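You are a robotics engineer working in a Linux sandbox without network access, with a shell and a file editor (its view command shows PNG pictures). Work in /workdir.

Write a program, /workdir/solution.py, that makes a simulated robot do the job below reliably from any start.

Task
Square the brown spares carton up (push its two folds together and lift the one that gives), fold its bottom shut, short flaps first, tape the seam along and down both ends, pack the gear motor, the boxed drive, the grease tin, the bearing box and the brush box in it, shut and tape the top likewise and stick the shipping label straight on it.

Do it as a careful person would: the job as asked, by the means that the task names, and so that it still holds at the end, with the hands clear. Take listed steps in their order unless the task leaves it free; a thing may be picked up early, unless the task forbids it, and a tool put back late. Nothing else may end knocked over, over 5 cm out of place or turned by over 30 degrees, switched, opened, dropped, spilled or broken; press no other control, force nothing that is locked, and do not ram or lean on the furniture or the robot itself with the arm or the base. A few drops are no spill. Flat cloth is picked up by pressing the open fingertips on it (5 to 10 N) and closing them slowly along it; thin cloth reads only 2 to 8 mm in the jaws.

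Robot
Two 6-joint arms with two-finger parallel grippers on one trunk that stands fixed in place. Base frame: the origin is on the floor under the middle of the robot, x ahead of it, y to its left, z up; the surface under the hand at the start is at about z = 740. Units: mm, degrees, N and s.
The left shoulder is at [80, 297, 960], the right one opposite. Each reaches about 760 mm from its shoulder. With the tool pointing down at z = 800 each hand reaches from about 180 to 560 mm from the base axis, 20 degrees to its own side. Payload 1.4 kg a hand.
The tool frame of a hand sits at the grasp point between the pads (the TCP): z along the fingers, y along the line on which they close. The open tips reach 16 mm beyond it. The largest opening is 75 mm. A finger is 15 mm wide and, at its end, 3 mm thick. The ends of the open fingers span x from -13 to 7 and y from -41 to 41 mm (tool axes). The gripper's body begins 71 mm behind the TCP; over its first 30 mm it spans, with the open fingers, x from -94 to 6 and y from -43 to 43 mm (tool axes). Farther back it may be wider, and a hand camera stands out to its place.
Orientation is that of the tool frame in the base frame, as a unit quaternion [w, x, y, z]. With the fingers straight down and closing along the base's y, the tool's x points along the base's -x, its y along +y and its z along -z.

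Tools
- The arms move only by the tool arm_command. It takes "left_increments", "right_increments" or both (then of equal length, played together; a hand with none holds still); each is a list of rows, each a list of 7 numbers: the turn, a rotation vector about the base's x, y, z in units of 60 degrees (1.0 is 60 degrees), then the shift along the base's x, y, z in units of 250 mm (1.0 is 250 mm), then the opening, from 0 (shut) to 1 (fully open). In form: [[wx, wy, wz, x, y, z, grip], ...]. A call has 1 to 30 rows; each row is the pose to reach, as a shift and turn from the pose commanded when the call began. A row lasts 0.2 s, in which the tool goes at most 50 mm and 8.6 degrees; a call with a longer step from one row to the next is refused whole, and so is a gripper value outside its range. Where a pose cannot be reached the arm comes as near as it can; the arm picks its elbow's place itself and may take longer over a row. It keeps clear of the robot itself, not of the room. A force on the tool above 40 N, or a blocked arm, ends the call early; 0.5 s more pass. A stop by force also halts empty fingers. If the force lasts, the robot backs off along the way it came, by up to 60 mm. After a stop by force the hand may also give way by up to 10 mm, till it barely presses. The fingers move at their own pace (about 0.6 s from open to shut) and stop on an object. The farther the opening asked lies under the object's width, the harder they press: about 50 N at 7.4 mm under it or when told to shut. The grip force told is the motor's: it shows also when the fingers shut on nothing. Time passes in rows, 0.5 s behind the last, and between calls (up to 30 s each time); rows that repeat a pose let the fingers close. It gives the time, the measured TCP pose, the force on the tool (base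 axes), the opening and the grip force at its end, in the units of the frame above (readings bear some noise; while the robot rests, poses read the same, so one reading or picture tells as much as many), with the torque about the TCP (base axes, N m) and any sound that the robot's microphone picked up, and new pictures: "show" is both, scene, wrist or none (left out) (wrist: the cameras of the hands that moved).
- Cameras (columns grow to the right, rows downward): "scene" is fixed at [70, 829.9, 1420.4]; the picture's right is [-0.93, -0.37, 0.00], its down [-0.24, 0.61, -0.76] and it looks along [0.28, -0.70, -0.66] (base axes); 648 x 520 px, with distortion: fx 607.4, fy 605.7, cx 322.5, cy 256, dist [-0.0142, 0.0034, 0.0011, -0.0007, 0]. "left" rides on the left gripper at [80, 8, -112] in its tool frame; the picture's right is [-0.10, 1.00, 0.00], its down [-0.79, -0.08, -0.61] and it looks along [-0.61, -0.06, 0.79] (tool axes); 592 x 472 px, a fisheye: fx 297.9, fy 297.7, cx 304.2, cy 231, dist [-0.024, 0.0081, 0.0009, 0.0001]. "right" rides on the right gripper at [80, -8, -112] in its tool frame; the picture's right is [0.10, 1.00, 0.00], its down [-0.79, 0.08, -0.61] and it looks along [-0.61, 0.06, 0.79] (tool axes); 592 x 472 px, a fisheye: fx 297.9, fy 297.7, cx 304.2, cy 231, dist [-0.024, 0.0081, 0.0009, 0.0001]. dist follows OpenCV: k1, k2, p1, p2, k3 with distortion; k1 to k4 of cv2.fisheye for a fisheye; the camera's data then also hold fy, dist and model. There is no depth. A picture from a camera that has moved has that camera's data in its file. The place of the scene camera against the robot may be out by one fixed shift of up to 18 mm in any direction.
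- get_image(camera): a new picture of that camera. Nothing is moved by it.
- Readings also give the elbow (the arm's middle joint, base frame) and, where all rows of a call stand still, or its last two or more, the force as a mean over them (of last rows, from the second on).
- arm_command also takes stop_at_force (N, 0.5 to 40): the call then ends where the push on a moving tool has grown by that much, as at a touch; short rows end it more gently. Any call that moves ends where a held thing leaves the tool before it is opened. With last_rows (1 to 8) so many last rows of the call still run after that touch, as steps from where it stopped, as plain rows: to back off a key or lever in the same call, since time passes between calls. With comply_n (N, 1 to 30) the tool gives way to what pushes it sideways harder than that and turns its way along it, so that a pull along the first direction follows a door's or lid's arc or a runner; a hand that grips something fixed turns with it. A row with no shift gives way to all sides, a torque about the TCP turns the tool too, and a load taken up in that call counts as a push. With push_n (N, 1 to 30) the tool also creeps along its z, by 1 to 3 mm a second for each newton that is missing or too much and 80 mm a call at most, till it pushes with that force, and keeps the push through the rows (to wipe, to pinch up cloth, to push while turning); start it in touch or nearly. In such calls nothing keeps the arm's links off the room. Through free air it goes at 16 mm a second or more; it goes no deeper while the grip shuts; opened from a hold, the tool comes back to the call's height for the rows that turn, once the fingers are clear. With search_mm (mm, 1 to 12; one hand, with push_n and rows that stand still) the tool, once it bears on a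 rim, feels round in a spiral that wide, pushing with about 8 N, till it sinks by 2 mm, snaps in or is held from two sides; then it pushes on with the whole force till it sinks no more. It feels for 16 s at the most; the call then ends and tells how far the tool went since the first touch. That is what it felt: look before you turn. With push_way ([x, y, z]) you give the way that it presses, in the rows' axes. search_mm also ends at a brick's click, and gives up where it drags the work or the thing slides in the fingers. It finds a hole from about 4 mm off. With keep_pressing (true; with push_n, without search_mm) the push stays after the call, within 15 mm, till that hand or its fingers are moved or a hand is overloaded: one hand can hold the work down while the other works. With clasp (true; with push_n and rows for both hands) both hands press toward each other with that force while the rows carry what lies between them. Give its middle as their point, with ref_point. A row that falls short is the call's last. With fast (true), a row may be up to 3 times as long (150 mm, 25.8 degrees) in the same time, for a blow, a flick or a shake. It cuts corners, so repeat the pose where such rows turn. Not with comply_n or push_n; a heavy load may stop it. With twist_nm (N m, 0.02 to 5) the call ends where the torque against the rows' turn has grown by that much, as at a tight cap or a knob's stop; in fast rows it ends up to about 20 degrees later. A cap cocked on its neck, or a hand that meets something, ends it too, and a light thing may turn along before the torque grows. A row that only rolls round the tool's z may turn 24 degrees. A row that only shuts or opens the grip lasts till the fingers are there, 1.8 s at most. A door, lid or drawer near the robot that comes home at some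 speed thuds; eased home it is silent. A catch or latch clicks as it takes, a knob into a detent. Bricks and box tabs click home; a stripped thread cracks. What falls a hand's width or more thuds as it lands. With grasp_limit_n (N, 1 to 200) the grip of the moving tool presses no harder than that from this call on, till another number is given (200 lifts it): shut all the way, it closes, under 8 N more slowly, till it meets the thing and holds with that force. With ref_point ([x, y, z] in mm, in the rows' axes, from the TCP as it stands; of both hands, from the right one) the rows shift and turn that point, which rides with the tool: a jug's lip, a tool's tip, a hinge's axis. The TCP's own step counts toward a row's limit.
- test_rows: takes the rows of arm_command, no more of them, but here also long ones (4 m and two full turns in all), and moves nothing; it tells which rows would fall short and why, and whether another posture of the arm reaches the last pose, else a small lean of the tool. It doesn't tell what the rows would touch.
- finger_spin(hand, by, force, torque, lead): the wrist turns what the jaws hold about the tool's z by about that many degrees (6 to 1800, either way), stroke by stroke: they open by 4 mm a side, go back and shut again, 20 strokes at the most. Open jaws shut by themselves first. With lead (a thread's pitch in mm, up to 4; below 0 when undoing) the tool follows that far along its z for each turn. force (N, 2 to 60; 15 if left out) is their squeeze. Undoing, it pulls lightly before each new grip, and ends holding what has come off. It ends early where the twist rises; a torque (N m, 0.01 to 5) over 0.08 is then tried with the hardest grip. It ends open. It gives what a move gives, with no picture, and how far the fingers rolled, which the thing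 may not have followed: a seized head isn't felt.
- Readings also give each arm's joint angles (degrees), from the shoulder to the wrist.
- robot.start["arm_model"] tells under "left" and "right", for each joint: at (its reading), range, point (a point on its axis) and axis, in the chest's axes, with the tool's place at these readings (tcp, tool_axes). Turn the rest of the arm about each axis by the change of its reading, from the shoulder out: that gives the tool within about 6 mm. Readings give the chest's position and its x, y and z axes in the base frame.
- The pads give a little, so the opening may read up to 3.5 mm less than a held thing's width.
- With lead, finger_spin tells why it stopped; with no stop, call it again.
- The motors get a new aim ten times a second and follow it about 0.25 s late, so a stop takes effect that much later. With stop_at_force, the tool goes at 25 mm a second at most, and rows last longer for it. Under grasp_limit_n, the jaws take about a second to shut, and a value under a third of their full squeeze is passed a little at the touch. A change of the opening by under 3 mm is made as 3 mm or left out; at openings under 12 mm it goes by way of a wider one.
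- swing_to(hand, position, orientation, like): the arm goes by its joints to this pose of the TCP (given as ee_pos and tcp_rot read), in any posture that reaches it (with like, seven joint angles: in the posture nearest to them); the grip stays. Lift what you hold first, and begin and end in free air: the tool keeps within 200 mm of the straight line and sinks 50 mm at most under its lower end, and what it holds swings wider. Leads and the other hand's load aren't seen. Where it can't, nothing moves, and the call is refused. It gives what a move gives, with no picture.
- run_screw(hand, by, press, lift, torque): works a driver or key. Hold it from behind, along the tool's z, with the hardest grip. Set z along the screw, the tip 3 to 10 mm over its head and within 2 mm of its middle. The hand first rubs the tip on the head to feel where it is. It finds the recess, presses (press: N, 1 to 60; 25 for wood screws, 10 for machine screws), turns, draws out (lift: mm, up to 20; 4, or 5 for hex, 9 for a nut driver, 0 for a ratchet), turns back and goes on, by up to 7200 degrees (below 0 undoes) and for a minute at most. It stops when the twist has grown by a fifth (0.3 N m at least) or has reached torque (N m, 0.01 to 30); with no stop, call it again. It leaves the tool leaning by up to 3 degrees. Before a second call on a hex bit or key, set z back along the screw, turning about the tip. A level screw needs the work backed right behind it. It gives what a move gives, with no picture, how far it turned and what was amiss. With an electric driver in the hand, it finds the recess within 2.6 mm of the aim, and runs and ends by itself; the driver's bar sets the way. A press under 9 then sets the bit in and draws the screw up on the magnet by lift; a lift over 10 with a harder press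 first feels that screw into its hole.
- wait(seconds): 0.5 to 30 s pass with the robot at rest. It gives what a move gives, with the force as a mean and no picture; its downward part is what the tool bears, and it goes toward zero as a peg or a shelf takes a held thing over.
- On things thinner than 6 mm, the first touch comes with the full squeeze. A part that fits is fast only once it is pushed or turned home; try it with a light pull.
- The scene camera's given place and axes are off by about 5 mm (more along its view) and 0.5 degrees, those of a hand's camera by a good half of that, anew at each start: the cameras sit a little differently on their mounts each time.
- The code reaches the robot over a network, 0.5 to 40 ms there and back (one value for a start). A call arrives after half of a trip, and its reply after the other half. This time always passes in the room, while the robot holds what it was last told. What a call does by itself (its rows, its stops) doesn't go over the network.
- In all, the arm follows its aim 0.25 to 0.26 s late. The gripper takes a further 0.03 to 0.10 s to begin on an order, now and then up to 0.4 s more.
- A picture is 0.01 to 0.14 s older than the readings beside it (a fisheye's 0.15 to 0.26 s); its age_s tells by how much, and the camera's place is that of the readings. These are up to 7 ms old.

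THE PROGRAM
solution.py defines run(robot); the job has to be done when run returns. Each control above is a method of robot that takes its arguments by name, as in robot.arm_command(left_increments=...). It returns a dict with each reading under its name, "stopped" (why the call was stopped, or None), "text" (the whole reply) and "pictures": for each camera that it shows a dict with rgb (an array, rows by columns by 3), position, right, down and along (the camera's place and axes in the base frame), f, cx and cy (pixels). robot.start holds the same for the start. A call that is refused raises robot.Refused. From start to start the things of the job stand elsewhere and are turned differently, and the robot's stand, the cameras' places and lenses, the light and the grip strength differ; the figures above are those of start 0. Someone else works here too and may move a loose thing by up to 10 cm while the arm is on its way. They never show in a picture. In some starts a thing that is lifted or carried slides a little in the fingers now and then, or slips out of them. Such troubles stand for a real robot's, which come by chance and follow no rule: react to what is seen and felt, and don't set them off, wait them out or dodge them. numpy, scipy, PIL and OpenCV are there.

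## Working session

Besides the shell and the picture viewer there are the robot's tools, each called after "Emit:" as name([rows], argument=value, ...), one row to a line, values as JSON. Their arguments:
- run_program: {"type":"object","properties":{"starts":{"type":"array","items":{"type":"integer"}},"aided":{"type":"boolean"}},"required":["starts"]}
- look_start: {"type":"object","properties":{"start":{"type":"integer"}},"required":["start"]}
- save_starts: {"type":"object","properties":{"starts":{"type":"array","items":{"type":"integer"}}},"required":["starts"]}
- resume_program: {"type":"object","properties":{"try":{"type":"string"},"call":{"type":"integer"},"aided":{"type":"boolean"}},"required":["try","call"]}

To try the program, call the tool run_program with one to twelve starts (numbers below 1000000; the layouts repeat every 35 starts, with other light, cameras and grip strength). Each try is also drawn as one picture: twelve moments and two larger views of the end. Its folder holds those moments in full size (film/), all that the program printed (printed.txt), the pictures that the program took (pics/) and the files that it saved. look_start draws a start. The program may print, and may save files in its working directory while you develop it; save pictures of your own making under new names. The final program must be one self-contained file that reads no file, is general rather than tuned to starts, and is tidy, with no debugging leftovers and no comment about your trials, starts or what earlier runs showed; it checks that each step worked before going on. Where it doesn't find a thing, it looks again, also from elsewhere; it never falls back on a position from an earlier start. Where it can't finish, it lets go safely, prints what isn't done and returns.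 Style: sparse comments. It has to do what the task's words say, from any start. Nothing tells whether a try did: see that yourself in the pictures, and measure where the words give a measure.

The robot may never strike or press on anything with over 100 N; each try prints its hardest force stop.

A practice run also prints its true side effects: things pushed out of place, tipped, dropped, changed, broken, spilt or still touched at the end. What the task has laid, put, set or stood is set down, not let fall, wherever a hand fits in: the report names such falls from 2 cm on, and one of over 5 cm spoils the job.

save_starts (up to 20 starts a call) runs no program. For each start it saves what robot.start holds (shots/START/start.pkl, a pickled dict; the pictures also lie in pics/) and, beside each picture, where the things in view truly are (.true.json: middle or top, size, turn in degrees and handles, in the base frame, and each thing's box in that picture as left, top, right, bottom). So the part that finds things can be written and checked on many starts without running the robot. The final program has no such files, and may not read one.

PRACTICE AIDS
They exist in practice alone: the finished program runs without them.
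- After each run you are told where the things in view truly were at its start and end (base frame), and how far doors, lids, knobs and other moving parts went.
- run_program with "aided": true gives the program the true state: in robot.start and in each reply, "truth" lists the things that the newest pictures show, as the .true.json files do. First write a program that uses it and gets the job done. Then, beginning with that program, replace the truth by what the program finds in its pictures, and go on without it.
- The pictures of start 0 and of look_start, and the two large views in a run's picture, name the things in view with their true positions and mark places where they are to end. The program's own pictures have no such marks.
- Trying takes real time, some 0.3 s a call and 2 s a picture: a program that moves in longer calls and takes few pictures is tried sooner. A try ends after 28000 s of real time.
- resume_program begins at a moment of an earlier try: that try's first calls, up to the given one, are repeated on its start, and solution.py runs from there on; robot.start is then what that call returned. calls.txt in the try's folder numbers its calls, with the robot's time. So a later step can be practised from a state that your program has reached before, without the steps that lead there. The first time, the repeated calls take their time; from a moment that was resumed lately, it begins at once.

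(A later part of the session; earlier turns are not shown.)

```bash
cd /workdir/src; sed -n 421,1000p job.py
```

```text
    # Taping

    def holding(self, roller, G, force=0 * Z, weight=GUN_WEIGHT, grip=0):
        """The right hand's waypoint for a place of the gun's roller and a direction of its axes."""
        loads = (force, roller), (weight * Z, roller + G @ (GUN_MASS - ROLLER))
        return (*pressing('right', roller + G @ (HANDLE - ROLLER), G @ self.gun_grip, *loads), grip)

    def gun_load(self):
        return {'right': np.column_stack([(GUN_BALLS[:, :3] - HANDLE) @ self.gun_grip, GUN_BALLS[:, 3]])}

    def gun_room(self, centre, az, grip, cant=0):
        """How easily the hand comes to a gun that lies so, and lifts it, with a grip that is canted about the handle."""
        R = (rot(Z, az) @ rot(X, cant) @ grip)[..., None, :, :].repeat(3, -3)
        handle = (centre + apply(rot(Z, az), HANDLE))[..., None, :]
        way = handle + vec(0, 0, (0, 0, 70)) - vec(0, 85, 0)[:, None] * R[..., 2]
        return ease('right', way, R, hand_balls(52), TRUNK + self.boxes('tape gun')).min(-1)

    def carrying_grip(self, gun, *later):
        """The grip and cant that best suit the gun where it lies and at later places, and the room that they leave."""
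        lean, cant = (part.ravel() for part in np.meshgrid(np.arange(-30, 51, 5.0), np.arange(-12, 13, 4.0)))
        grips = aimed(180 * (lean < 20), lean)
        room = np.min([self.gun_room(place.centre, place.az, grips, cant * (place is gun)) for place in (gun, *later)], 0)
        k = (np.minimum(room, 10) - .03 * np.abs(lean - 20) - .3 * np.abs(cant)).argmax()
        self.note('grip', lean[k], cant[k], room[k])
        return grips[k], cant[k], room[k]

    def take_gun(self, grip, cant=0):
        arms, self.gun_grip = self.arms, grip

        def at(back=0, lift=0, weight=0, opening=.7):
            G = rot(Z, self.things['tape gun'].az) @ rot(X, cant)
            roller = self.things['tape gun'].at(*HANDLE) + G @ (ROLLER - HANDLE - back * grip[:, 2]) + lift * Z
            return self.holding(roller, G, weight=weight, grip=opening)

        self.travel(right=at(85))
        self.confirm('tape gun', 'right', 30)
        arms.move({'right': [at(60), at()]}, speed=70)
        arms.track({'right': at()}, within=2, tries=1, most=3)
        if not 17 < arms.grip('right', 0, hold=3, grasp_limit_n=200) < 27:
            raise Failed('the gun is not between the fingers')
        self.watch('gripped', 'right')
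        way, gun = [at(0, lift, GUN_WEIGHT, 0) for lift in (5, 75)], self.things.pop('tape gun')
        self.gun_home, self.load = self.gun_home or gun, ('right', gun, partial(self.put_gun, gun))
        arms.move({'right': way}, speed=80)
        return gun

    def put_gun(self, place):
        def at(by, weight=GUN_WEIGHT, opening=0):
            return self.holding(place.at(*ROLLER) + by, rot(Z, place.az), weight=weight, grip=opening)

        self.travel(right=at(75 * Z), loads=self.gun_load())
        self.arms.move({'right': [at(12 * Z)]}, speed=90)
        self.arms.move({'right': [at(0), at(0, 0)]}, speed=35)
        self.things['tape gun'], self.load = place, None
        self.arms.grip('right', .7)
        self.arms.move({'right': [at(-85 * rot(Z, place.az) @ self.gun_grip[:, 2], 0, .7)]})
        self.confirm('tape gun', 'right', 40)

    def parking_place(self, *grips):
        """Where the gun is out of the way, and can be reached with each of the grips."""
        work, boxes = self.work_place(), self.boxes('tape gun')
        if self.carton.name == 'flat carton':
            boxes.append(block(self.carton.at(0, -200), self.carton.az, (200, 200, 60)))

        def score(x):
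            centre = vec(x[:, 0], x[:, 1], TABLE)
            balls = centre[:, None] + apply(rot(Z, x[:, 2:]), GUN_BALLS[:, :3])
            reach = [2.5 * self.gun_room(centre, x[:, 2], grip) for grip in grips]
            clear = gaps(balls, GUN_BALLS[:, 3], boxes).min(-1)
            apart = (norm((balls - work)[..., :2]) - GUN_BALLS[:, 3]).min(-1) - 165
            inside = on_table(balls[:, 5:], self.corner).min(-1) - 20
            rooms = np.stack([*reach, clear, apart, inside])
            return np.minimum(rooms.min(0), 30) + .1 * np.minimum(rooms, 70).sum(0)

        x, room = search(score, (200, -750, -150), (700, -100, 130), size=480)
        self.note('park', x, room)
        return Thing('tape gun', x, x[2])

    def gun_ready(self):
        gun = self.things['tape gun']
        return self.gun_room(gun.centre, gun.az, WORKING_GRIP) > 2

    def turn_gun(self, wanted=WORKING_GRIP):
        """Lays the gun down anew, so that the hand can take it with the wanted grip."""
        grip, cant, _ = self.carrying_grip(self.things['tape gun'])
        place = self.parking_place(grip, wanted)
        self.take_gun(grip, cant)
        self.put_gun(place)

    def roller_miss(self, roller):
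        """Where the left camera sees the roller, less where it is thought to be; in the carton's axes."""
        c, (view,) = self.carton, self.views('left')
        fit = Fit([view], c, (4, 4, 1.5, .5, .5, .5, .5, .5), others=self.others('carton')).refine((15, 10, 7) + FINE)
        miss = tape_end(fit.settled()[0], fit.thing.lid(*roller), rot(Z, fit.thing.az))
        if miss is None:
            raise Failed('the roller is not to be seen')
        return miss

    def tape(self):
        """Tapes up the far end, along the seam and down the near end, where tipping the gun cuts the tape."""
        if not self.gun_ready():
            self.turn_gun()
        place = self.take_gun(WORKING_GRIP)
        self.hold_shut()
        arms, c = self.arms, self.carton
        A, wall = rot(Z, c.az), HALF[0] + ROLLER_RADIUS
        miss = np.zeros(3)  # how far the roller is off its place in the hand, in the gun's axes

        def at(along, up, tilt, push=0, press=0):
            G = A @ rot(-Y, tilt) @ np.column_stack([-Z, X, -Y])
            return self.holding(c.lid(along, 0, up) - G @ miss, G, A @ vec(push, 0, -press))

        def roller():
            p, R = arms.pose('right')
            return (p + R @ WORKING_GRIP.T @ (ROLLER - HANDLE + miss) - c.lid()) @ A

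        def go(*stages, speed=35, **how):
            arms.move({'right': [at(*stage) for stage in stages]}, speed=speed, **how)
            self.note(np.array(stages[-1]), roller(), miss)

        def correct(by):
            miss[:] += WORKING_GRIP @ arms.pose('right')[1].T @ A @ by

        def feel(axis, distance):
            correct((distance - roller() @ axis) * axis)

        self.travel(right=at(140, 40, 0), loads=self.gun_load())
        correct(self.roller_miss(roller()))
        go((160, 10, 0), (160, -40, 0), speed=80)
        go((wall, -40, 0, -6))
        feel(X, wall)
        go((wall, -40, 0, -8), hold=2)
        self.watch('wall')
        go((wall, 0, 0, -6), (wall + 2, 32, 0), (104, 30, 5), (102, 13, 8, 0, 7))
        feel(Z, 13)
        self.watch('top')
        arms.move({'left': [self.pinning(-85, 14)], 'right': [at(60, 13, 10, 0, 7)]}, speed=35)
        correct(self.roller_miss(roller()) * Y)
        go((32, 13, 12, 0, 7))
        low, lean, pin = aimed(c.az, 41), aimed(c.az - 45, 45), c.lid(25, 35)
        arms.move({'left': [self.pinning(-85), tipped(c.lid(-90, 10, 24), low, 1)]}, speed=60)
        arms.move({'left': [tipped(c.lid(-90, 150, 35), low), tipped(c.lid(40, 150, 40), lean)]})
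        go((-40, 13, 35, 0, 7), (-85, 13, 48, 0, 7))
        feel(Z, 13)
        arms.move({'left': [tipped(pin + 20 * Z, lean), tipped(pin, lean), pushing('left', pin, lean, -20 * Z)]}, speed=70)
        self.watch('pinned')
        go((-120, 13, 48, 0, 6))
        for beyond in (-158, -170, -182):
            go((beyond, 13 if beyond == -158 else 0, 48), (beyond, -18, 48))
            if roller()[2] < -8:
                break
        go((-wall, -18, 48, 5))
        feel(X, -wall)
        go((-wall, -47, 48, 6))
        go((-wall, -43, 26, 6), turn=15, hold=1)
        self.watch('cut')
        go((-165, -40, 30), speed=60)
        arms.move({'left': [tipped(pin + 20 * Z, lean), tipped(pin + 60 * Z + 130 * A[:, 1], lean)]})
        go((-175, 0, 40), (-160, 45, 40), speed=60)
        self.put_gun(place)
        self.see_carton()

    def gun_is_home(self):
        gun = self.things['tape gun']
        return norm(gun.centre - self.gun_home.centre) < 28 and abs(wrap(gun.az - self.gun_home.az)) < 15

    def return_gun(self):
        self.rest('left')
        grip, cant, room = self.carrying_grip(self.things['tape gun'], self.gun_home)
        if room < 0:
            return self.turn_gun(self.carrying_grip(self.gun_home)[0])
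        self.take_gun(grip, cant)
        self.put_gun(self.gun_home)

    # Labelling

    def take_label(self):
        """Pinches the end that sticks out of the feeder, with one finger above and one below, and draws the label off."""
        arms, c, feeder = self.arms, self.carton, self.things['label feeder']

        def poses(x):
            points = np.stack([feeder.at(-69, 0, 75), feeder.at(-190, 0, 125), c.at(-37, LABEL_ASIDE, 120), c.at(-90, LABEL_ASIDE, 190)])
            return tipped(points, aimed(vec(feeder.az, feeder.az, c.az, c.az), x[:, :1], 90 * np.sign(x[:, 1:])))[:2]

        x, room = self.best('left', poses, (42, -1), (52, 1), 45, ['label feeder', 'carton'], lambda x: .2 * np.abs(x[:, 0] - 48) - x[:, 1])
        self.note('label', x, room)
        self.label_grip = aimed(0, x[0], 90 * np.sign(x[1]))

        def at(along, up, grip):
            feeder = self.things['label feeder']
            return tipped(feeder.at(along, 0, 75 + up), rot(Z, feeder.az) @ self.label_grip, grip)

        self.rest('right')
        self.travel(left=at(-135, 10, .6))
        for along in (-98, -69):
            self.confirm('label feeder', 'left', 25)
            arms.move({'left': [at(along, 2, .6)]}, speed=40)
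        arms.track({'left': at(-69, 2, .6)}, within=2, tries=1, most=3)
        arms.move({'left': [at(-67, 10, 0)]}, hold=3, grasp_limit_n=200)
        arms.move({'left': [at(-90, 16, 0), at(-130, 22, 0), at(-190, 50, 0), at(-190, 130, 0)]}, speed=60)

    def stick_label(self):
        """Sets the hanging label's far end on the carton, and lowers the rest about that end."""
        self.take_label()
        arms = self.arms

        def at(slope, grip=0, back=0, up=0):
            c = self.carton
            point = c.lid(36 - 76 * cos(slope) - back, LABEL_ASIDE, 16 + 76 * sin(slope) + up)
            return tipped(point, rot(Z, c.az) @ self.label_grip, grip)

        self.travel(left=at(56, up=45), loads={'left': np.array([(x, 0, z, 22) for x in (-20, 20) for z in (40, 90)])})
        self.update_carton(self.views('left'))
        arms.move({'left': [at(56, up=15)]}, speed=50)
        arms.track({'left': at(56, up=12)}, within=1.5, tries=2, most=3)
        arms.move({'left': [at(slope) for slope in (56, 45, 30, 15, 0)]}, speed=30)
        arms.grip('left', .2)
        arms.move({'left': [at(0, .2, 15, 4), at(0, .2, 45, 20), at(0, .2, 55, 70)]}, speed=35)
        self.see_carton()

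    def rub_label(self):
        arms, c = self.arms, self.carton

        def at(along, grip, force=0, up=0):
            return pushing('left', c.lid(along, LABEL_ASIDE, up), aimed(c.az - 10, 24), -force * Z, grip)

        self.rest('right')
        self.travel(left=at(0, 0, up=40))
        for grip, stops in ((0, (0, 42)), (0, (0, -42)), (.65, (0, 42)), (.65, (0, -42))):
            arms.move({'left': [at(0, grip, up=15), at(0, grip), at(0, grip, 9)]}, speed=50, hold=2)
            arms.move({'left': [at(stops[1], grip, 9)]}, speed=25, hold=3)
            arms.move({'left': [at(stops[1], grip), at(stops[1], grip, up=20)]}, speed=60)
        arms.shift('left', 50 * Z)

    # Turning over

    def lay_down(self):
        """Clasps the carton by a top corner and rolls it over its far edge, so that its open end faces the robot."""
        arms, c, place = self.arms, self.carton, self.work_place()
        u, v = c.out(0), c.out(1)
        start, end = c.at(-96), place + 135 * u + max(0, 140 - on_table(place, self.corner)) * X
        # Each stage: the share of the way, the distance short of the end, the height, and the hands' roll.
        share, back, height, roll = np.array([(0, 0, 162, 0), (.3, 160, 215, 8), (.7, 170, 255, 16), (1, 180, 280, 22), (1, 150, 266, 22),
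                                              (1, 100, 258, 22), (1, 50, 241, 22), (1, 0, 216, 22)], float).T
        pivots = start + share[:, None] * (end - back[:, None] * u - start) + height[:, None] * Z

        def poses(x, s):
            """The pad of the lower finger meets the wall with its edge, which holds and yet lets the carton swing."""
            R = rot(v, x[:, :1] + roll) @ aimed(c.az - 90 * s, x[:, 1:2], -90 * s) @ rot(-Y, x[:, 2:])
            return pivots + s * HALF[1] * v - TIP * R[..., 2] + 37.5 * R[..., 1] * np.sign(R[..., 2:, 1]), R

        ways = {}
        for h in HANDS:
            x, room = self.best(h, lambda x: poses(x, SIDE[h]), (-60, 30, -10), (10, 34, 15), 75, ['carton'],
                                lambda x: np.abs(x - (-30, 32, 4)) @ (.1, .2, .2))
            self.note('clasp', h, x, room)
            ways[SIDE[h]] = h, *(a[0] for a in poses(x[None], SIDE[h]))

        def at(k, gap=0, force=0, up=0):
            return [(*pressing(h, p[k] + gap * s * v + up * Z, R[k], (-force * s * v, pivots[k] + HALF[1] * s * v)), 1) for s, (h, p, R) in ways.items()]

        self.travel(**dict(zip(HANDS, at(0, 40, up=30))))
        arms.both([at(0, 15), at(0), at(0, 0, 8)], speed=50)
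        self.guesses = [Lying('lying carton', end - back * u, c.az) for back in (74, 170)]
        arms.both([at(k, 0, 8) for k in range(1, len(pivots))], speed=65)
        self.watch('laid')
        arms.both([at(-1), at(-1, 30, up=5)], speed=60)
        self.things['carton'], self.guesses = self.guesses[0], [c]
        self.see_carton()

    def set_upright(self):
        """Takes the lying carton by a long flap and stands it on its bottom."""
        arms, c, place = self.arms, self.carton, self.work_place()
        tip, share = vec(0, 0, 10, 27, 45, 63, 80, 90, 90), vec(0, 0, .2, .45, .7, .9, 1, 1, 1)
        height = 118.5 * cos(tip) + 92.5 * sin(tip) + vec(0, *[16] * 7, 0)
        centres = c.centre + share[:, None] * (place - c.centre) + height[:, None] * Z
        roof = [(c.at(0, 0, 235), rot(Z, c.az), vec(92.5, 83.5, 2))]
        boxes, options = TRUNK + self.boxes('carton'), []
        for hand in HANDS:
            def poses(x):
                A = rot(Z, c.az + share * (SIDE[hand] * x[:, 2:] - c.az)) @ rot(Y, tip)
                p, R = centres + apply(A, vec(-76, 81.7 * SIDE[hand], x[:, 1:2])), A @ aimed(0, x[:, :1])
                return np.hstack([p, p[:, (0, -1)] - 50 * R[..., 2][:, (0, -1)]]), np.hstack([R, R[:, (0, -1)]])

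            def score(x):
                p, R = poses(x)
                rooms = [ease(hand, p, R, hand_balls(45), boxes).min(-1), ease(hand, p[:, 0], R[:, 0], hand_balls(45), roof),
                         ease(hand, p[:, 0], R[:, 0], PALM, c.boxes())]
< truncated 50 characters >, 15) - np.abs(x - (75, 20, 50)) @ (.05, .02, .02)

            x, room = search(score, (60, -40, 0), (95, 70, 90), size=120)
            options.append((room, hand, *(a[0] for a in poses(x[None])), SIDE[hand] * x[2], x))
        self.note('upright', [(round(o[0]), o[1][0], o[5]) for o in options])
        _, hand, p, R, az = max(options, key=lambda option: option[0])[:5]
        self.rest(OTHER[hand])
        self.travel(**{hand: (p[-2], R[-2], .6)})
        arms.move({hand: [(p[0], R[0], .6)]}, speed=70)
        self.pinch(hand)
        self.guesses = [Lying(c.name, centres[3], c.az + .45 * (az - c.az)), Carton(centres[4], c.az + .7 * (az - c.az), UPRIGHT), Carton(place, az, UPRIGHT)]
        arms.move({hand: [(a, b, 0) for a, b in zip(p[1:-3], R[1:-3])]}, speed=80, turn=28)
        self.watch('hanging')
        arms.move({hand: [(p[-3], R[-3], 0)]}, speed=30)
        self.release(hand, (p[-1], R[-1]), self.guesses[-1])

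    # Packing

    def splay(self):
        """Bends the short flaps outward, both at once, to let a hand and its camera into the carton."""
        arms, c = self.arms, self.carton
        stages = [(0, 115), (0, 66), (-25, 66), (-50, 66), (-74, 66), (-55, 66), (-40, 66), (-40, 120)]
        ways = {h: self.bending(h, stages, (10, -10), (50, 40), (25, 0)) for h in HANDS}

        def go(stages, grip, **how):
            arms.move({h: [(*way[k], grip) for k in stages] for h, way in ways.items()}, **how)

        self.travel(**{h: (*way[0], .6) for h, way in ways.items()})
        go([1], .6, speed=70)
        self.pinch(*HANDS)
        go([2, 3, 4], 0, turn=30)
        self.watch('splayed')
        go([5, 6], 0, turn=30)
        go([6, 7], .4, speed=70)
        c.flaps[::2] = -40
        self.see_carton()

    def grasp(self, thing, turn, lean, offset=0):
        """The tool's pose on one of the goods, in the thing's own axes."""
        R = aimed(turn, lean)
        return heading(turn) * np.asarray(offset)[..., None] + max(8, SIZES[thing.name][2] - 18) * Z - TIP * R[..., 2], R

    def grasp_options(self, thing):
        """For each hand and width to be spanned: the best turn of the tool at each of the LEANS, and the room that it leaves."""
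        length, width, _ = SIZES[thing.name]
        A, boxes = rot(Z, thing.az), TRUNK + self.boxes(thing.name)
        for hand, span in product(HANDS, {width, length}):
            if SIDE[hand] * thing.centre[1] > -60 and span < 60:
                turns = np.arange(0, 360, 15 if thing.name == 'grease tin' else 90 if length == width else 180) + 90.0 * (span != width)
                p, R = self.grasp(thing, turns[:, None], LEANS)
                p, R = thing.centre + apply(A, p), A @ R
                room = np.minimum(*(ease(hand, p - back * R[..., 2], R, hand_balls(span + 20), boxes) for back in (0, 70)))
                sight = p[..., None, :] + np.linspace(.1, .7, 7)[:, None] * apply(R, CAMERA[hand])[..., None, :]
                room = np.minimum(room, gaps(sight, 0, boxes).min(-1) - 8)
                yield hand, span, turns[room.argmax(0)], room.max(0)

    def plan_packing(self, thing):
        """The best grasp and way into the carton."""
        c, (length, width, tall) = self.carton, SIZES[thing.name]
        far = c.out(c.facing(X))
        left = np.cross(Z, far)
        slot = c.centre + SLOTS[thing.name][0] * far + SLOTS[thing.name][1] * left
        packed = [box for other in self.packed for box in other.boxes()]
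        height = vec(0, 30, 70, 110, 150, 195)[:, None]
        plans = []
        for hand, span, turns, outside in self.grasp_options(thing):
            along = length + width - span
            corners = np.array(list(product((-.5, 0, .5), (-.5, .5), (0, 1)))) * (along, span, tall)
            play = max(0, along - 50) / 2.5

            def poses(x):
                lean, offset, ahead, aside, yaw, pitch, roll = x[:, :7].T
                p, R = self.grasp(thing, 0.0, lean, offset * play)
                A = rot(Z, azimuth(-SIDE[hand] * left) + yaw) @ rot(X, roll) @ rot(-Y, pitch)
                low = apply(A[:, None], corners)[..., 2].min(1, keepdims=True)
                foot = slot + ahead[:, None] * far + aside[:, None] * left + (FLOOR - TABLE - low + x[:, 11:]) * Z
                way = (foot + apply(A, p))[:, None] + height * (Z + x[:, None, 7:8] * far + x[:, None, 8:9] * left)
                share = (height[:, 0] / 195) ** 1.5
                B = rot(-left, x[:, 9:10] * share) @ rot(far, x[:, 10:11] * share) @ A[:, None]
                return way, B @ R[:, None], way[:, :, None] + apply(B[:, :, None], (corners - p[:, None])[:, None]), foot, A

            def rooms(x):
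                p, R, load, foot, _ = poses(x)
                walls = (HALF[:2] - 3.6 - np.abs((load[:, :-1] - c.centre) @ rot(Z, c.az))[..., :2]).min((1, 2, 3))
                reach, clear = joints_for(hand, p, R)[1].min(-1), ease(hand, p, R, hand_balls(span + 12), c.boxes(20), False).min(-1)
                others = np.minimum(gaps(load[:, :2], 0, packed).min((1, 2)), 3 + ease(hand, p[:, 0], R[:, 0], hand_balls(span + 12), packed, False))
                return np.stack([np.interp(x[:, 0], LEANS, outside), reach, clear, walls, others]), norm(foot - slot)

            def score(x):
                room, off = rooms(x)
                tilt = np.hypot(x[:, 5], x[:, 6])
                lack = np.maximum(vec(6, 5, 11, 6, 5)[:, None] - room, 0)
                return -lack.sum(0) - .15 * off - .1 * tilt - np.maximum(tilt - 16, 0) - .05 * np.abs(x[:, 4]) - np.abs(x[:, 1]) - .2 * x[:, 11]

            x, value = search(score, (-25, -1, -8, -8, -10, -16, -16, -.3, -.4, -5, -25, 0), (20, 1, 8, 8, 10, 16, 16, .3, .4, 35, 25, 8), rounds=12)
            p, R, _, foot, A = (a[0] for a in poses(x[None]))
            turn = turns[np.abs(LEANS - x[0]).argmin()]
            plans.append(dict(value=value, hand=hand, span=span, grasp=self.grasp(thing, turn, x[0], x[1] * play), way=list(zip(p, R)), x=x,
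                              rooms=rooms(x[None])[0][:, 0], place=Thing(thing.name, foot, azimuth(A[:, 0]) + 90 * (span != width), FLOOR)))
        return max(plans, key=lambda plan: plan['value'])

    def plan_relay(self, thing):
        """A grasp, and a free spot near the arm from which the thing can be taken with upright fingers."""
        plans = []
        for hand, span, turns, room in self.grasp_options(thing):
            value = np.minimum(room, 10) - .05 * np.abs(LEANS)
            k = value.argmax()
            plans.append(dict(value=value[k], hand=hand, span=span, grasp=self.grasp(thing, turns[k], LEANS[k])))
        plan = max(plans, key=lambda plan: plan['value'])
        hand, (p, R), boxes = plan['hand'], plan['grasp'], self.boxes(thing.name)
        base = vec(60, 300 * SIDE[hand], TABLE)

        def poses(x):
            spot, A = base + x[:, :1] * heading(x[:, 1]), rot(Z, x[:, 1] + x[:, 2] - azimuth(-R[:, 0]))
            return spot, spot + apply(A, p), A @ R

        def score(x):
            spot, p, R = poses(x)
            free = gaps(spot + 20 * Z, SIZES[thing.name][0] / 2, boxes)
            room = np.minimum(np.minimum(ease(hand, p, R, hand_balls(75), TRUNK + boxes), free - 15), on_table(spot, self.corner) - 50)
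            return np.minimum(room, 15) + .1 * np.minimum(gaps(spot + 90 * Z, 0, boxes), 120) - .1 * np.abs(x[:, 0] - 330) - .02 * np.abs(x[:, 2])

        x = search(score, (250, -70, -70), (520, 70, 70), size=120)[0]
        spot, p, Q = (a[0] for a in poses(x[None]))
        self.note('relay', plan['value'], x)
        return dict(plan, way=[(p, Q), (p + 30 * Z, Q), (p + 95 * Z, Q)], place=Thing(thing.name, spot, azimuth((Q @ R.T)[:, 0])))

    def carry(self, name, plan):
        """Takes one of the goods and sets it down as planned."""
        arms, hand, planned, (p, R) = self.arms, plan['hand'], self.things[name], plan['grasp']
        wide, size = min(1, (plan['span'] + 22) / 75), vec(*SIZES[name])
        balls = np.column_stack([(vec((-.3, .3), 0, .5) * size - p) @ R, [size[1] * .6] * 2])

        def at(back):
            thing = self.things[name]
            A = rot(Z, planned.az + wrap(thing.az - planned.az, 90) * (name != 'grease tin'))
            return thing.centre + A @ (p - back * R[:, 2]), A @ R

        def put(way, place):
            self.travel(loads={hand: balls}, **{hand: (*way[-1], 0)})
            arms.move({hand: [(*pose, 0) for pose in way[-2:0:-1]]}, speed=80)
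            arms.move({hand: [(*way[0], 0)]}, speed=35)
            self.note('down', arms.pose(hand)[0] - arms.aim(hand)[0])
            self.things[name], self.load, grip = place, None, min(1, (arms.opening(hand) + 13) / 75)
            arms.grip(hand, grip)
            arms.move({hand: [(*pose, grip) for pose in way[1:]]}, speed=90)

        self.rest(OTHER[hand])
        self.travel(**{hand: (*at(75), wide)})
        free = arms.trail(hand)
        for back, within in ((32, 32), (0, 20)):
            self.confirm(name, hand, within, back > 0)
            arms.move({hand: [(*at(back), wide)]}, speed=45)
            self.note('trail', free, arms.trail(hand))
            if (arms.trail(hand) - free) @ at(0)[1][:, 2] > 11 or norm(arms.trail(hand) - free) > 25:
                raise Failed('the fingers have met something')
        arms.track({hand: (*at(0), wide)}, within=2, tries=1, most=3)
        if not 15 < arms.grip(hand, 0, hold=2, grasp_limit_n=SQUEEZE[name]) < plan['span'] + 6:
            raise Failed('the %s is not between the fingers' % name)
        lift = [(at(0)[0] + up * Z, at(0)[1]) for up in (0, 30, 95)]
        thing = self.things.pop(name)
        self.load = hand, thing, partial(put, lift, thing)
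        arms.move({hand: [(*lift[-1], 0)]}, speed=90)
        self.note('lifted', arms.opening(hand), arms.pose(hand)[0] - arms.aim(hand)[0])
        put(plan['way'], plan['place'])

    def pack(self, name):
        plan = self.plan_packing(self.things[name])
        self.note('plan', plan['hand'], plan['value'], plan['rooms'], plan['x'])
        if plan['rooms'][0] < 8 and plan['rooms'].min() < 3:
            self.carry(name, self.plan_relay(self.things[name]))
            plan = self.plan_packing(self.things[name])
            self.note('plan', plan['hand'], plan['value'], plan['rooms'], plan['x'])
        self.carry(name, plan)
        self.packed.append(self.things.pop(name))
        self.see_carton()

    # The course of the job

    def let_go(self):
        """Draws the hands back from whatever they are at, and puts back what one of them still holds."""
        arms, (holder, thing, put_back) = self.arms, self.load or (None, None, None)
        if holder and arms.opening(holder) < 12:
            self.things[thing.name], self.load, holder = Thing(thing.name, arms.tip(holder), thing.az), None, None
        for hand in HANDS:
            (p, R), grip = arms.pose(hand), 0 if hand == holder else min(1, (arms.opening(hand) + 20) / 75)
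            up = max(50, self.carton.lid(up=110)[2] - p[2]) if hand == holder and self.carton.name == 'carton' else 50
            with suppress(Failed):
                arms.move({hand: [(p, R, grip)]}, hold=2)
                arms.move({hand: [(p - 50 * R[:, 2], R, grip), (p - 50 * R[:, 2] + up * Z, R, grip)]}, speed=60)
        if holder:
            with suppress(Failed):
                put_back()
            if self.load and arms.opening(holder) < 12:
                self.let_go()

    def look_again(self, name):
        if self.things:
            self.see_carton()
        if name in self.things and not self.find_again(name):
            c, thing = self.carton, self.things[name]
            if name not in GOODS or gaps(thing.centre, 0, [block(c.centre, c.az, 2 * HALF + Z)]) > 40:
                raise Failed('the %s is not to be found' % name)
            self.packed.append(self.things.pop(name))  # it has left the fingers over the carton

    def attempt(self, action, done=None, name=None):
        """Does a step until it is seen to be done. `name` is the loose thing that it needs."""
        trouble = None
        for _ in range(8):
            try:
                if trouble and not isinstance(trouble, Moved):
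                    self.let_go()
                    self.look_again(name)
                trouble = None
                if not (done and done()):
                    action()
                if not done or done():
                    return
            except Failed as failure:
                trouble = failure
                self.note('AGAIN', failure)
        raise Failed(trouble or 'it does not take effect')

    def placed(self, for_taping, action, *args):
        """Does an action with the carton in its place: across the robot, or with its seam pointing between the shoulders."""
        place = self.work_place(405 if for_taping else 385)
        az = .1 * place[1] - 24 if for_taping else 90
        for _ in range(2):
            c = self.carton
            if (abs(wrap(c.az - az, 180)) > 10 or norm(c.centre - place) > 45) and np.abs(c.flaps[1::2]).min() < 15:
                self.turn_carton(place, az)
        action(*args)

    def closing(self, end):
        def flaps(k):
            return self.carton.flaps[k::2]

        return [('fold the short %s flaps' % end, partial(self.placed, False, self.fold_short), lambda: flaps(0).min() > 72),
                ('start a long %s flap' % end, partial(self.placed, True, self.start_long_flap), lambda: flaps(1).max() > 15),
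                ('fold the long %s flaps' % end, partial(self.placed, True, self.fold_long), lambda: flaps(1).min() > 33),
                ('tape the ' + end, self.tape, lambda: self.carton.taped, 'tape gun')]

    def steps(self):
        def upright():
            return self.carton.name == 'carton' and self.carton.hinge == UPRIGHT

        return [('look round', self.survey),
                ('lay the gun ready', self.turn_gun, self.gun_ready, 'tape gun'),
                ('square the carton', self.square, lambda: self.carton.name == 'tube'),
                ('stand the carton up', self.stand_up, lambda: self.carton.name == 'carton'),
                *self.closing('bottom'),
                ('lay the carton down', self.lay_down, lambda: self.carton.name == 'lying carton'),
                ('set the carton upright', self.set_upright, upright),
                ('spread the short flaps', partial(self.placed, False, self.splay), lambda: self.carton.flaps[::2].max() < -22),
                *[('pack the ' + name, partial(self.placed, False, self.pack, name), lambda name=name: name not in self.things, name) for name in GOODS],
                *self.closing('top'),
                ('stick the label on', self.stick_label, lambda: self.carton.labelled, 'label feeder'),
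                ('rub the label down', self.rub_label),
                ('put the gun back', self.return_gun, self.gun_is_home, 'tape gun'),
                ('clear the hands', partial(self.rest, *HANDS))]
```

```bash
cd /workdir/src; cat arms.py; cat world.py
```

```text
CAMERA = {h: vec(80, 8 * SIDE[h], -112) for h in HANDS}


def tipped(point, R, grip=0):
    """The waypoint that puts the fingertips at a point."""
    return point - TIP * R[..., 2], R, grip


def pushing(hand, point, R, force, grip=0):
    return (*pressing(hand, *tipped(point, R)[:2], (force, point)), grip)


def between(A, B, f):
    w = turn_between(A, B)
    return rot(w, f * norm(w)) @ A


class Calibration:
    """By how much each arm's six joints and its camera's place are off their readings, as learnt from views of the carton."""
    WOBBLE = vec(.8, .8, .8, 3.5, 3.5, 3.5)  # what is left over in a single posture: turn and shift

    def __init__(self):
        self.offsets = np.zeros((2, 9))
        self.doubt = np.diag(np.tile((1.5, 1.2, 1.2, 2, 2, 2.2, 2, 2, 2), 2) ** 2)

    def true(self, hand, p, R):
        return chain(hand, joints_for(hand, p, R)[0] + self.offsets[HANDS.index(hand), :6])[:2]

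    def command(self, hand, p, R, grip):
        q = joints_for(hand, p, R)[0] - self.offsets[HANDS.index(hand), :6]
        return *chain(hand, np.clip(q, *LIMITS.T))[:2], grip

    def placed(self, shot, hand, read):
        """A picture with its camera's true place, and how an error in the offsets would turn and shift the hand."""
        i = HANDS.index(hand)
        p, R, points, axes = chain(hand, joints_for(hand, *read)[0] + self.offsets[i, :6])
        slopes, turn = np.zeros((6, 2, 9)), R @ read[1].T
        slopes[:, i] = np.block([[axes.T, 0 * R], [np.radians(np.cross(axes, p - points).T), R]])
        return dict(shot, position=p + turn @ (shot['position'] - read[0]) + R @ self.offsets[i, 6:], pivot=p, slopes=slopes.reshape(6, -1),
                    axes=turn @ np.column_stack([shot['right'], shot['down'], shot['along']]), calibration=self)

    def expected(self, views):
        """The covariance of the views' errors."""
        slopes = np.vstack([view.shot['slopes'] for view in views])
        return slopes @ self.doubt @ slopes.T + np.diag(np.tile(self.WOBBLE, len(views)) ** 2)

    def learn(self, fit):
        before, after = self.expected(fit.views), np.linalg.inv(fit.certainty)[fit.count:, fit.count:]
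        gain = self.doubt @ np.vstack([view.shot['slopes'] for view in fit.views]).T @ np.linalg.inv(before)
        self.offsets = self.offsets + (gain @ fit.errors.ravel()).reshape(2, 9)
        self.doubt = self.doubt - gain @ (before - after) @ gain.T + .01 * np.eye(18)


class Arms:
    """Moves the arms through waypoints (place, axes, grip) and keeps their readings."""

    def __init__(self, robot):
        self.robot, self.read, self.calibration = robot, dict(robot.start), Calibration()
        self.sent = {h: (*self.reading(h), min(1, self.opening(h) / 75)) for h in HANDS}

    def reading(self, hand):
        R = Rotation.from_quat(np.roll(self.read[hand + '_tcp_rot'], -1)).as_matrix()
        return np.array(self.read[hand + '_ee_pos'], float), R

    def pose(self, hand):
        return self.calibration.true(hand, *self.reading(hand))

    def aim(self, hand):
        p, R, grip = self.sent[hand]
        return *self.calibration.true(hand, p, R), grip

    def tip(self, hand):
        p, R = self.pose(hand)
        return p + TIP * R[:, 2]

    def trail(self, hand):
        return self.aim(hand)[0] - self.pose(hand)[0]

    def opening(self, hand):
        return self.read[hand + '_opening']

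    def ask(self, control, **args):
        try:
            reply = getattr(self.robot, control)(**args)
        except self.robot.Refused as refusal:
            raise Failed(str(refusal)) from refusal
        self.read.update(reply)
        return reply

    def picture(self, hand):
        shot = self.ask('get_image', camera=hand)['pictures'][hand]
        return dict(self.calibration.placed(shot, hand, self.reading(hand)), hand=hand, poses={h: (*self.pose(h), self.opening(h)) for h in HANDS})

    def rows(self, ways, speed, turn):
        rows = {h: [self.sent[h]] for h in ways}
        for i in range(max(map(len, ways.values()))):
            legs = {h: (rows[h][-1], self.calibration.command(h, *way[min(i, len(way) - 1)])) for h, way in ways.items()}
            need = max(max(norm(b[0] - a[0]) / speed, norm(turn_between(a[1], b[1])) / turn) for a, b in legs.values())
            n = max(1, int(np.ceil(need * 5 - 1e-6)))
            for h, (a, b) in legs.items():
                rows[h] += [(a[0] + (b[0] - a[0]) * k / n, between(a[1], b[1], k / n), b[2]) for k in range(1, n + 1)]
        return {h: r[1:] for h, r in rows.items()}

    def move(self, ways, speed=120, turn=35, hold=0, **options):
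        """Plays a list of waypoints for each named hand."""
        rows = {h: r + r[-1:] * hold for h, r in self.rows(ways, speed, turn).items()}
        for i in range(0, len(next(iter(rows.values()))), 30):
            args = {h + '_increments': [[*map(float, turn_between(self.sent[h][1], R) / 60), *map(float, (p - self.sent[h][0]) / 250), float(grip)]
                                        for p, R, grip in r[i:i + 30]] for h, r in rows.items()}
            reply = self.ask('arm_command', **args, **options)
            short = next((key for key in reply if 'hand out of reach' in key), None)
            for h, r in rows.items():
                self.sent[h] = r[i:i + 30][-1]
                if reply['stopped'] or short:
                    self.sent[h] = (*self.reading(h), self.sent[h][2])
                if short:  # makes the pose that the robot holds a known one again
                    with suppress(Failed):
                        self.ask('swing_to', hand=h, position=self.read[h + '_ee_pos'], orientation=self.read[h + '_tcp_rot'], like=self.read[h + '_joint angles'])
            lost = re.search(r'row (\d+) \((\w+) hand\): the held thing left', reply['stopped'] or '')
            if lost and self.sent[lost[2]][2] > 0:  # open jaws hold nothing that could be lost
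                rest = {h: [(*self.calibration.true(h, p, R), grip) for p, R, grip in r[i + int(lost[1]) - 1:]] for h, r in rows.items()}
                return self.move(rest, speed, turn, **options)
            if reply['stopped'] or short:
                raise Failed(reply['stopped'] or short)

    def both(self, pairs, **how):
        return self.move(dict(zip(HANDS, zip(*pairs))), **how)

    def lag(self, hand, most):
        """By how much the joints trail their command, as far as a force of `most` explains it."""
        q = joints_for(hand, *self.pose(hand))[0]
        lag = joints_for(hand, *self.aim(hand)[:2])[0] - q
        points, axes = chain(hand, q)[2:]
        give = np.cross(axes, self.tip(hand) - points) / 1000 / STIFFNESS[:, None]
        force = np.linalg.lstsq(give, np.radians(lag), rcond=None)[0]
        return lag * min(1, most / max(norm(force), 1e-6))

    def track(self, goals, within=4, tries=3, most=16, speed=60):
        """Takes hands to waypoints against a load, leading each by what it lags. Tells how far off they stay."""
        for _ in range(tries):
            self.move({h: [(*chain(h, joints_for(h, p, R)[0] + self.lag(h, most))[:2], grip)] for h, (p, R, grip) in goals.items()}, speed=speed)
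            off = max(norm(self.tip(h) - p - TIP * R[:, 2]) for h, (p, R, _) in goals.items())
            if off < within:
                break
        return off

    def grip(self, hand, grip, hold=2, **options):
        self.move({hand: [(*self.aim(hand)[:2], grip)]}, hold=hold, **options)
        return self.opening(hand)

    def shift(self, hand, by, **how):
        p, R, grip = self.aim(hand)
        self.move({hand: [(p + by, R, grip)]}, **how)

    def route(self, hand, goal, balls, boxes):
        """Joint angles along a clear way to the goal."""
        a, b = joints_for(hand, *self.aim(hand)[:2])[0], joints_for(hand, *goal[:2])[0]
        t = np.linspace(0, 1, 25)
        bumps = np.stack([np.interp(t, (0, .2, .8, 1), y) for y in ((0, 1, 0, 0), (0, 0, 1, 0))], 1)

        def joints(x):
            return a + t[:, None] * (b - a) + bumps @ x.reshape(-1, 2, 6)

        ends = gaps(*arm_balls(hand, np.stack([a, b]), balls), boxes).min(-1) - 2
        wanted = np.minimum(35, np.minimum(ends[0] + 120 * t, ends[1] + 120 * (1 - t)))

        def lack(q):
            room, clear = joint_room(q), gaps(*arm_balls(hand, q, balls), boxes).min(-1)
            return np.maximum(np.maximum(wanted - clear, 4 * (min(3, room[0, 0], room[0, -1]) - room)), 0).max(-1)

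        def score(x):
            q = joints(x)
            return -lack(q) - .03 * norm(np.diff(q, axis=1) * (3, 3, 3, 1.5, 1.5, .7)).sum(-1)

        x = np.zeros(12)
        if lack(joints(x))[0] > 3:
            span = np.tile((25, 45, 45, 40, 30, 40), 2)
            x = search(score, -span, span, size=96, rounds=8, first=x)[0]
            if lack(joints(x))[0] > 25:
                raise Failed('no clear way for the %s hand' % hand)
        return joints(x)[0]

    def travel(self, goals, boxes, loads=None, speed=220):
        """Takes hands through free air to their waypoints, together where they stay well apart."""
        ways = {}
        for hand, goal in goals.items():
            other = OTHER[hand]
            p, R, grip = goals[other] if other in ways else self.aim(other)
            balls = hand_balls(75 * max(goal[2], self.aim(hand)[2]))
            balls = np.vstack([balls, loads[hand]]) if loads and hand in loads else balls
            q = self.route(hand, goal, balls, [TOP] + TRUNK + boxes + arm_boxes(other, p, R, 75 * grip))
            ways[hand] = q, balls
        if len(ways) == 2:
            (a, ra), (b, rb) = (arm_balls(h, *ways[h]) for h in HANDS)
            if (norm(a[:, :, None] - b[:, None]) - ra[:, None] - rb).min() > 40:
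                return self.follow({h: w[0] for h, w in ways.items()}, goals, speed)
        for hand, (q, _) in ways.items():
            self.follow({hand: q}, goals, speed)

    def follow(self, joints, goals, speed):
        t = np.linspace(0, 24, 241)
        poses = {h: chain(h, np.stack([np.interp(t, range(25), j) for j in q.T], 1))[:2] for h, q in joints.items()}
        time = np.max([np.maximum(norm(np.diff(p, axis=0)) / speed, norm(turn_between(R[:-1], R[1:])) / 39) for p, R in poses.values()], 0)
        time = np.concatenate([[0], np.cumsum(time)])
        at = np.searchsorted(time, np.linspace(0, time[-1], int(time[-1] * 5) + 2)[1:-1])
        self.move({h: [(p[i], R[i], goals[h][2]) for i in at] + [goals[h]] for h, (p, R) in poses.items()}, speed=245, turn=42)

    def viewpoint(self, hand, target, boxes, az, tilt, far, other=None, grip=0):
        """A waypoint whose camera sees the target from about that direction and distance."""
        p, R, g = other or self.aim(OTHER[hand])
        boxes = [TOP] + TRUNK + boxes + arm_boxes(OTHER[hand], p, R, 75 * g)
        now = joints_for(hand, *self.aim(hand)[:2])[0]

        def poses(x):
            V = aimed(az + x[:, 0], tilt + x[:, 1], x[:, 2])
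            R = V @ rot(Y, 19)
            return target - (far + x[:, 3:]) * V[..., 2] - apply(R, CAMERA[hand]), R

        def score(x):
            q, room = joints_for(hand, *poses(x))
            clear = gaps(*arm_balls(hand, q, hand_balls(75 * grip)), boxes).min(-1)
            cost = .1 * np.abs(x[:, 0]) + .3 * np.abs(x[:, 1]) + .05 * np.abs(x[:, 3]) + .05 * np.abs(q - now).max(-1)
            return 3 * np.minimum(np.minimum(room - 5, clear - 35), 0) - cost

        p, R = poses(search(score, (-60, -20, -180, -100), (60, 20, 180, 100), size=120)[0][None])
        return p[0], R[0], grip


# The things of the job. Sizes are given along their own direction, across it, and upward.

GOODS = ('gear motor', 'boxed drive', 'grease tin', 'bearing box', 'brush box')
SIZES = {'gear motor': (102, 40, 40), 'boxed drive': (85, 50, 32), 'grease tin': (50, 50, 40), 'bearing box': (42, 42, 28),
         'brush box': (56, 36, 22), 'label feeder': (118, 120, 75), 'flat carton': (261, 392, 13), 'tube': (261, 237, 167),
         'lying carton': (185, 167, 237)}
GUN_PARTS = (((-92, -17, 29), (61, 14, 15)), ((30, 9, 29), (60, 54, 29)), ((117, -33, 29), (37, 30, 29)))
LABEL, LABEL_ASIDE = vec(114, 76, 0), 33.0
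HALF = vec(118.5, 83.5, 0)
FLAP = 80.0
STANDING, UPRIGHT, FLOOR = 921.5, 841.0, 747.0
# Where each of the goods is to lie, from the carton's middle: away from the robot, and to its left.
SLOTS = dict(zip(GOODS, ((42, -58), (38, 58), (-36, -74), (-36, 72), (-34, 0))))
LEANS = np.arange(-25, 66, 5.0)
SQUEEZE = dict(zip(GOODS, (30, 16, 22, 14, 12)))


def drum(centre, radius, height):
    return [(centre, (radius * .983, radius * .263, height / 2), rot(Z, turn)) for turn in range(0, 180, 30)]


OUTLINES = {'gear motor': [((-15.5, 0, 19.5), (23.5, 19, 19), EYE), ((23, 0, 20), (15, 19.5, 19.5), EYE), ((-12, 0, 39), (12, 14, .3), EYE)],
            'grease tin': drum((0, 0, 20), 25, 40),
            'tape gun': [((-93, -17, 29), (60, 11, 13), EYE)] + drum((37, 8, 29), 53, 48),
            'label feeder': [((-26, 0, 75), (57, 38, .2), EYE)],
            'flat carton': [((0, 0, 7), (132, 196.5, .4), rot(-X, 1))]}


class Thing:
    def __init__(self, name, centre, az, base=TABLE):
        self.name, self.centre, self.az = name, vec(centre[0], centre[1], base), az

    def at(self, u, v=0, z=0):
        return self.centre + apply(rot(Z, self.az), vec(u, v, z))

    def boxes(self):
        if self.name == 'tape gun':
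            return [(self.at(*c), rot(Z, self.az), vec(*half)) for c, half in GUN_PARTS]
        label = [(self.at(-26, 0, 75), rot(Z, self.az), LABEL / 2 + Z)] if self.name == 'label feeder' else []
        size = vec(*SIZES[self.name])
        return [(self.at(0, 0, size[2] / 2), rot(Z, self.az), size / 2)] + label

    def outline(self):
        """The boxes that make up what a camera sees of the thing."""
        if self.name not in OUTLINES:
            return self.boxes()
        return [(self.at(*c), rot(Z, self.az) @ axes, vec(*half)) for c, half, axes in OUTLINES[self.name]]

    def varied(self, x):
        thing = copy(self)
        thing.centre, thing.az = self.centre + vec(*x[:2], 0), self.az + x[2]
        return thing


class Carton(Thing):
    """The carton on end. Its direction is that of the seam; even flaps are the short ones, and 90 degrees is shut."""
    taped = labelled = False

    def __init__(self, centre, az, hinge, flaps=(0, 0, 0, 0)):
        super().__init__('carton', centre, az)
        self.hinge, self.flaps, self.shear = hinge, np.array(flaps, float), 0.0

    def out(self, k):
        return heading(self.az + 90 * k)

    def facing(self, way):
        return max(range(4), key=lambda k: self.out(k) @ way)

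    def lid(self, u=0, v=0, up=0):
        """A place on the shut flaps."""
        return self.at(u, v, self.hinge - TABLE + 3.5 + up)

    def crease(self, k):
        return self.centre + (HALF[k % 2] - 1.8) * self.out(k) + (self.hinge - TABLE - 3.8 * (1 - k % 2)) * Z

    def boxes(self, thick=1.8):
        """Walls and flaps; what they are made thicker by is added outside."""
        boxes = []
        for k in range(4):
            R, top, width = rot(Z, self.az + 90 * k + self.shear * (1 - k % 2)), self.crease(k), HALF[1 - k % 2]
            top = self.centre + rot(Z, self.shear * (k % 2)) @ (top - self.centre)
            F = R @ rot(-Y, self.flaps[k])
            boxes += [(top - (top[2] - TABLE) / 2 * Z + (thick - 1.8) * R[:, 0], R, vec(thick, width, (top[2] - TABLE) / 2)),
                      (top + F @ vec(thick - 1.8, 0, FLAP / 2), F, vec(thick, width - 5, FLAP / 2))]
        return boxes

    def varied(self, x):
        carton = super().varied(x)
        carton.shear, carton.flaps = self.shear + x[3], self.flaps + x[4:]
        return carton

    def outline(self):
        bottom = [(self.at(0, 0, 4), rot(Z, self.az), vec(117, 82, 3))] if self.hinge == UPRIGHT else []
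        return self.boxes() + bottom


class Lying(Thing):
    """The carton on its side with an open end toward the robot: the tube on a long wall, or the taped one on a short wall."""
    shear = 0.0

    def outline(self):
        length, _, height = SIZES[self.name]
        erect = Carton((0, 0), *((90, STANDING) if self.name == 'tube' else (0, UPRIGHT)))
        erect.shear = self.shear
        A = rot(Z, self.az) @ rot(-Y, 90)
        return [(self.at(length / 2, 0, height / 2 * cos(self.shear)) + A @ (c - TABLE * Z), A @ R, half) for c, R, half in erect.outline()]

    def varied(self, x):
        thing = super().varied(x)
        thing.shear = self.shear + x[3]
        return thing


# Squaring, in the flat carton's axes. A hand chooses its lean and its place along the fold: these are the least, the most and the best.
FOLD_CHOICE = (-5, -30), (40, 20), (8, -5)


def stopping(angle, lean, start):
    """The shut left fingertips and their axes. At this slant their upper edge meets the fold between its two layers."""
    return start, rot(-X, 35.0 + 0 * angle) @ aimed(0, lean)


def lifting(angle, lean, start):
    """The middle between the open right fingertips, and their axes. One pad is on the rising fold, the other tip over the top wall."""
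    aside, depth = np.interp(angle, (74, 90, 112, 136), (0, 6, 13, 24)), np.interp(angle, (30, 88), (0, 5))
    R = rot(X, 16.0 + 0 * angle) @ aimed(0, lean)
    return start + vec(0, 162 * (cos(2) - cos(angle)) - aside, 162 * (sin(angle) - sin(2)) - depth) + 35 * R[..., 1], R


def fold_poses(hand, x):
    if hand == 'left':
        return tipped(*stopping(vec(2, 90, 90), x[:, :1], vec(x[:, 1:], vec(206, 204, 170), 3)))[:2]
    return tipped(*lifting(vec(2, 45, 90), x[:, :1], vec(x[:, 1:], vec(-212, -198, -198), 3)))[:2]


# The tape gun: where it is held, its roller and its centre of mass, and its shape as balls.
HANDLE, ROLLER, GUN_MASS = vec(-55, -17, 20), vec(141, -50, 29), vec(20, -10, 29)
GUN_WEIGHT, ROLLER_RADIUS = 3.8, 13.0
GUN_BALLS = np.array([(x, -17, 29, 17) for x in range(-138, -30, 26)] + [(37 + 26 * cos(a), 8 + 26 * sin(a), 29, 29) for a in range(0, 360, 45)]
                     + [(x, y, z, 14) for x, y in ((95, -18), (95, -45), (118, -22), (141, -50), (141, -14)) for z in (14, 44)], float)
WORKING_GRIP = aimed(180, 0)
```

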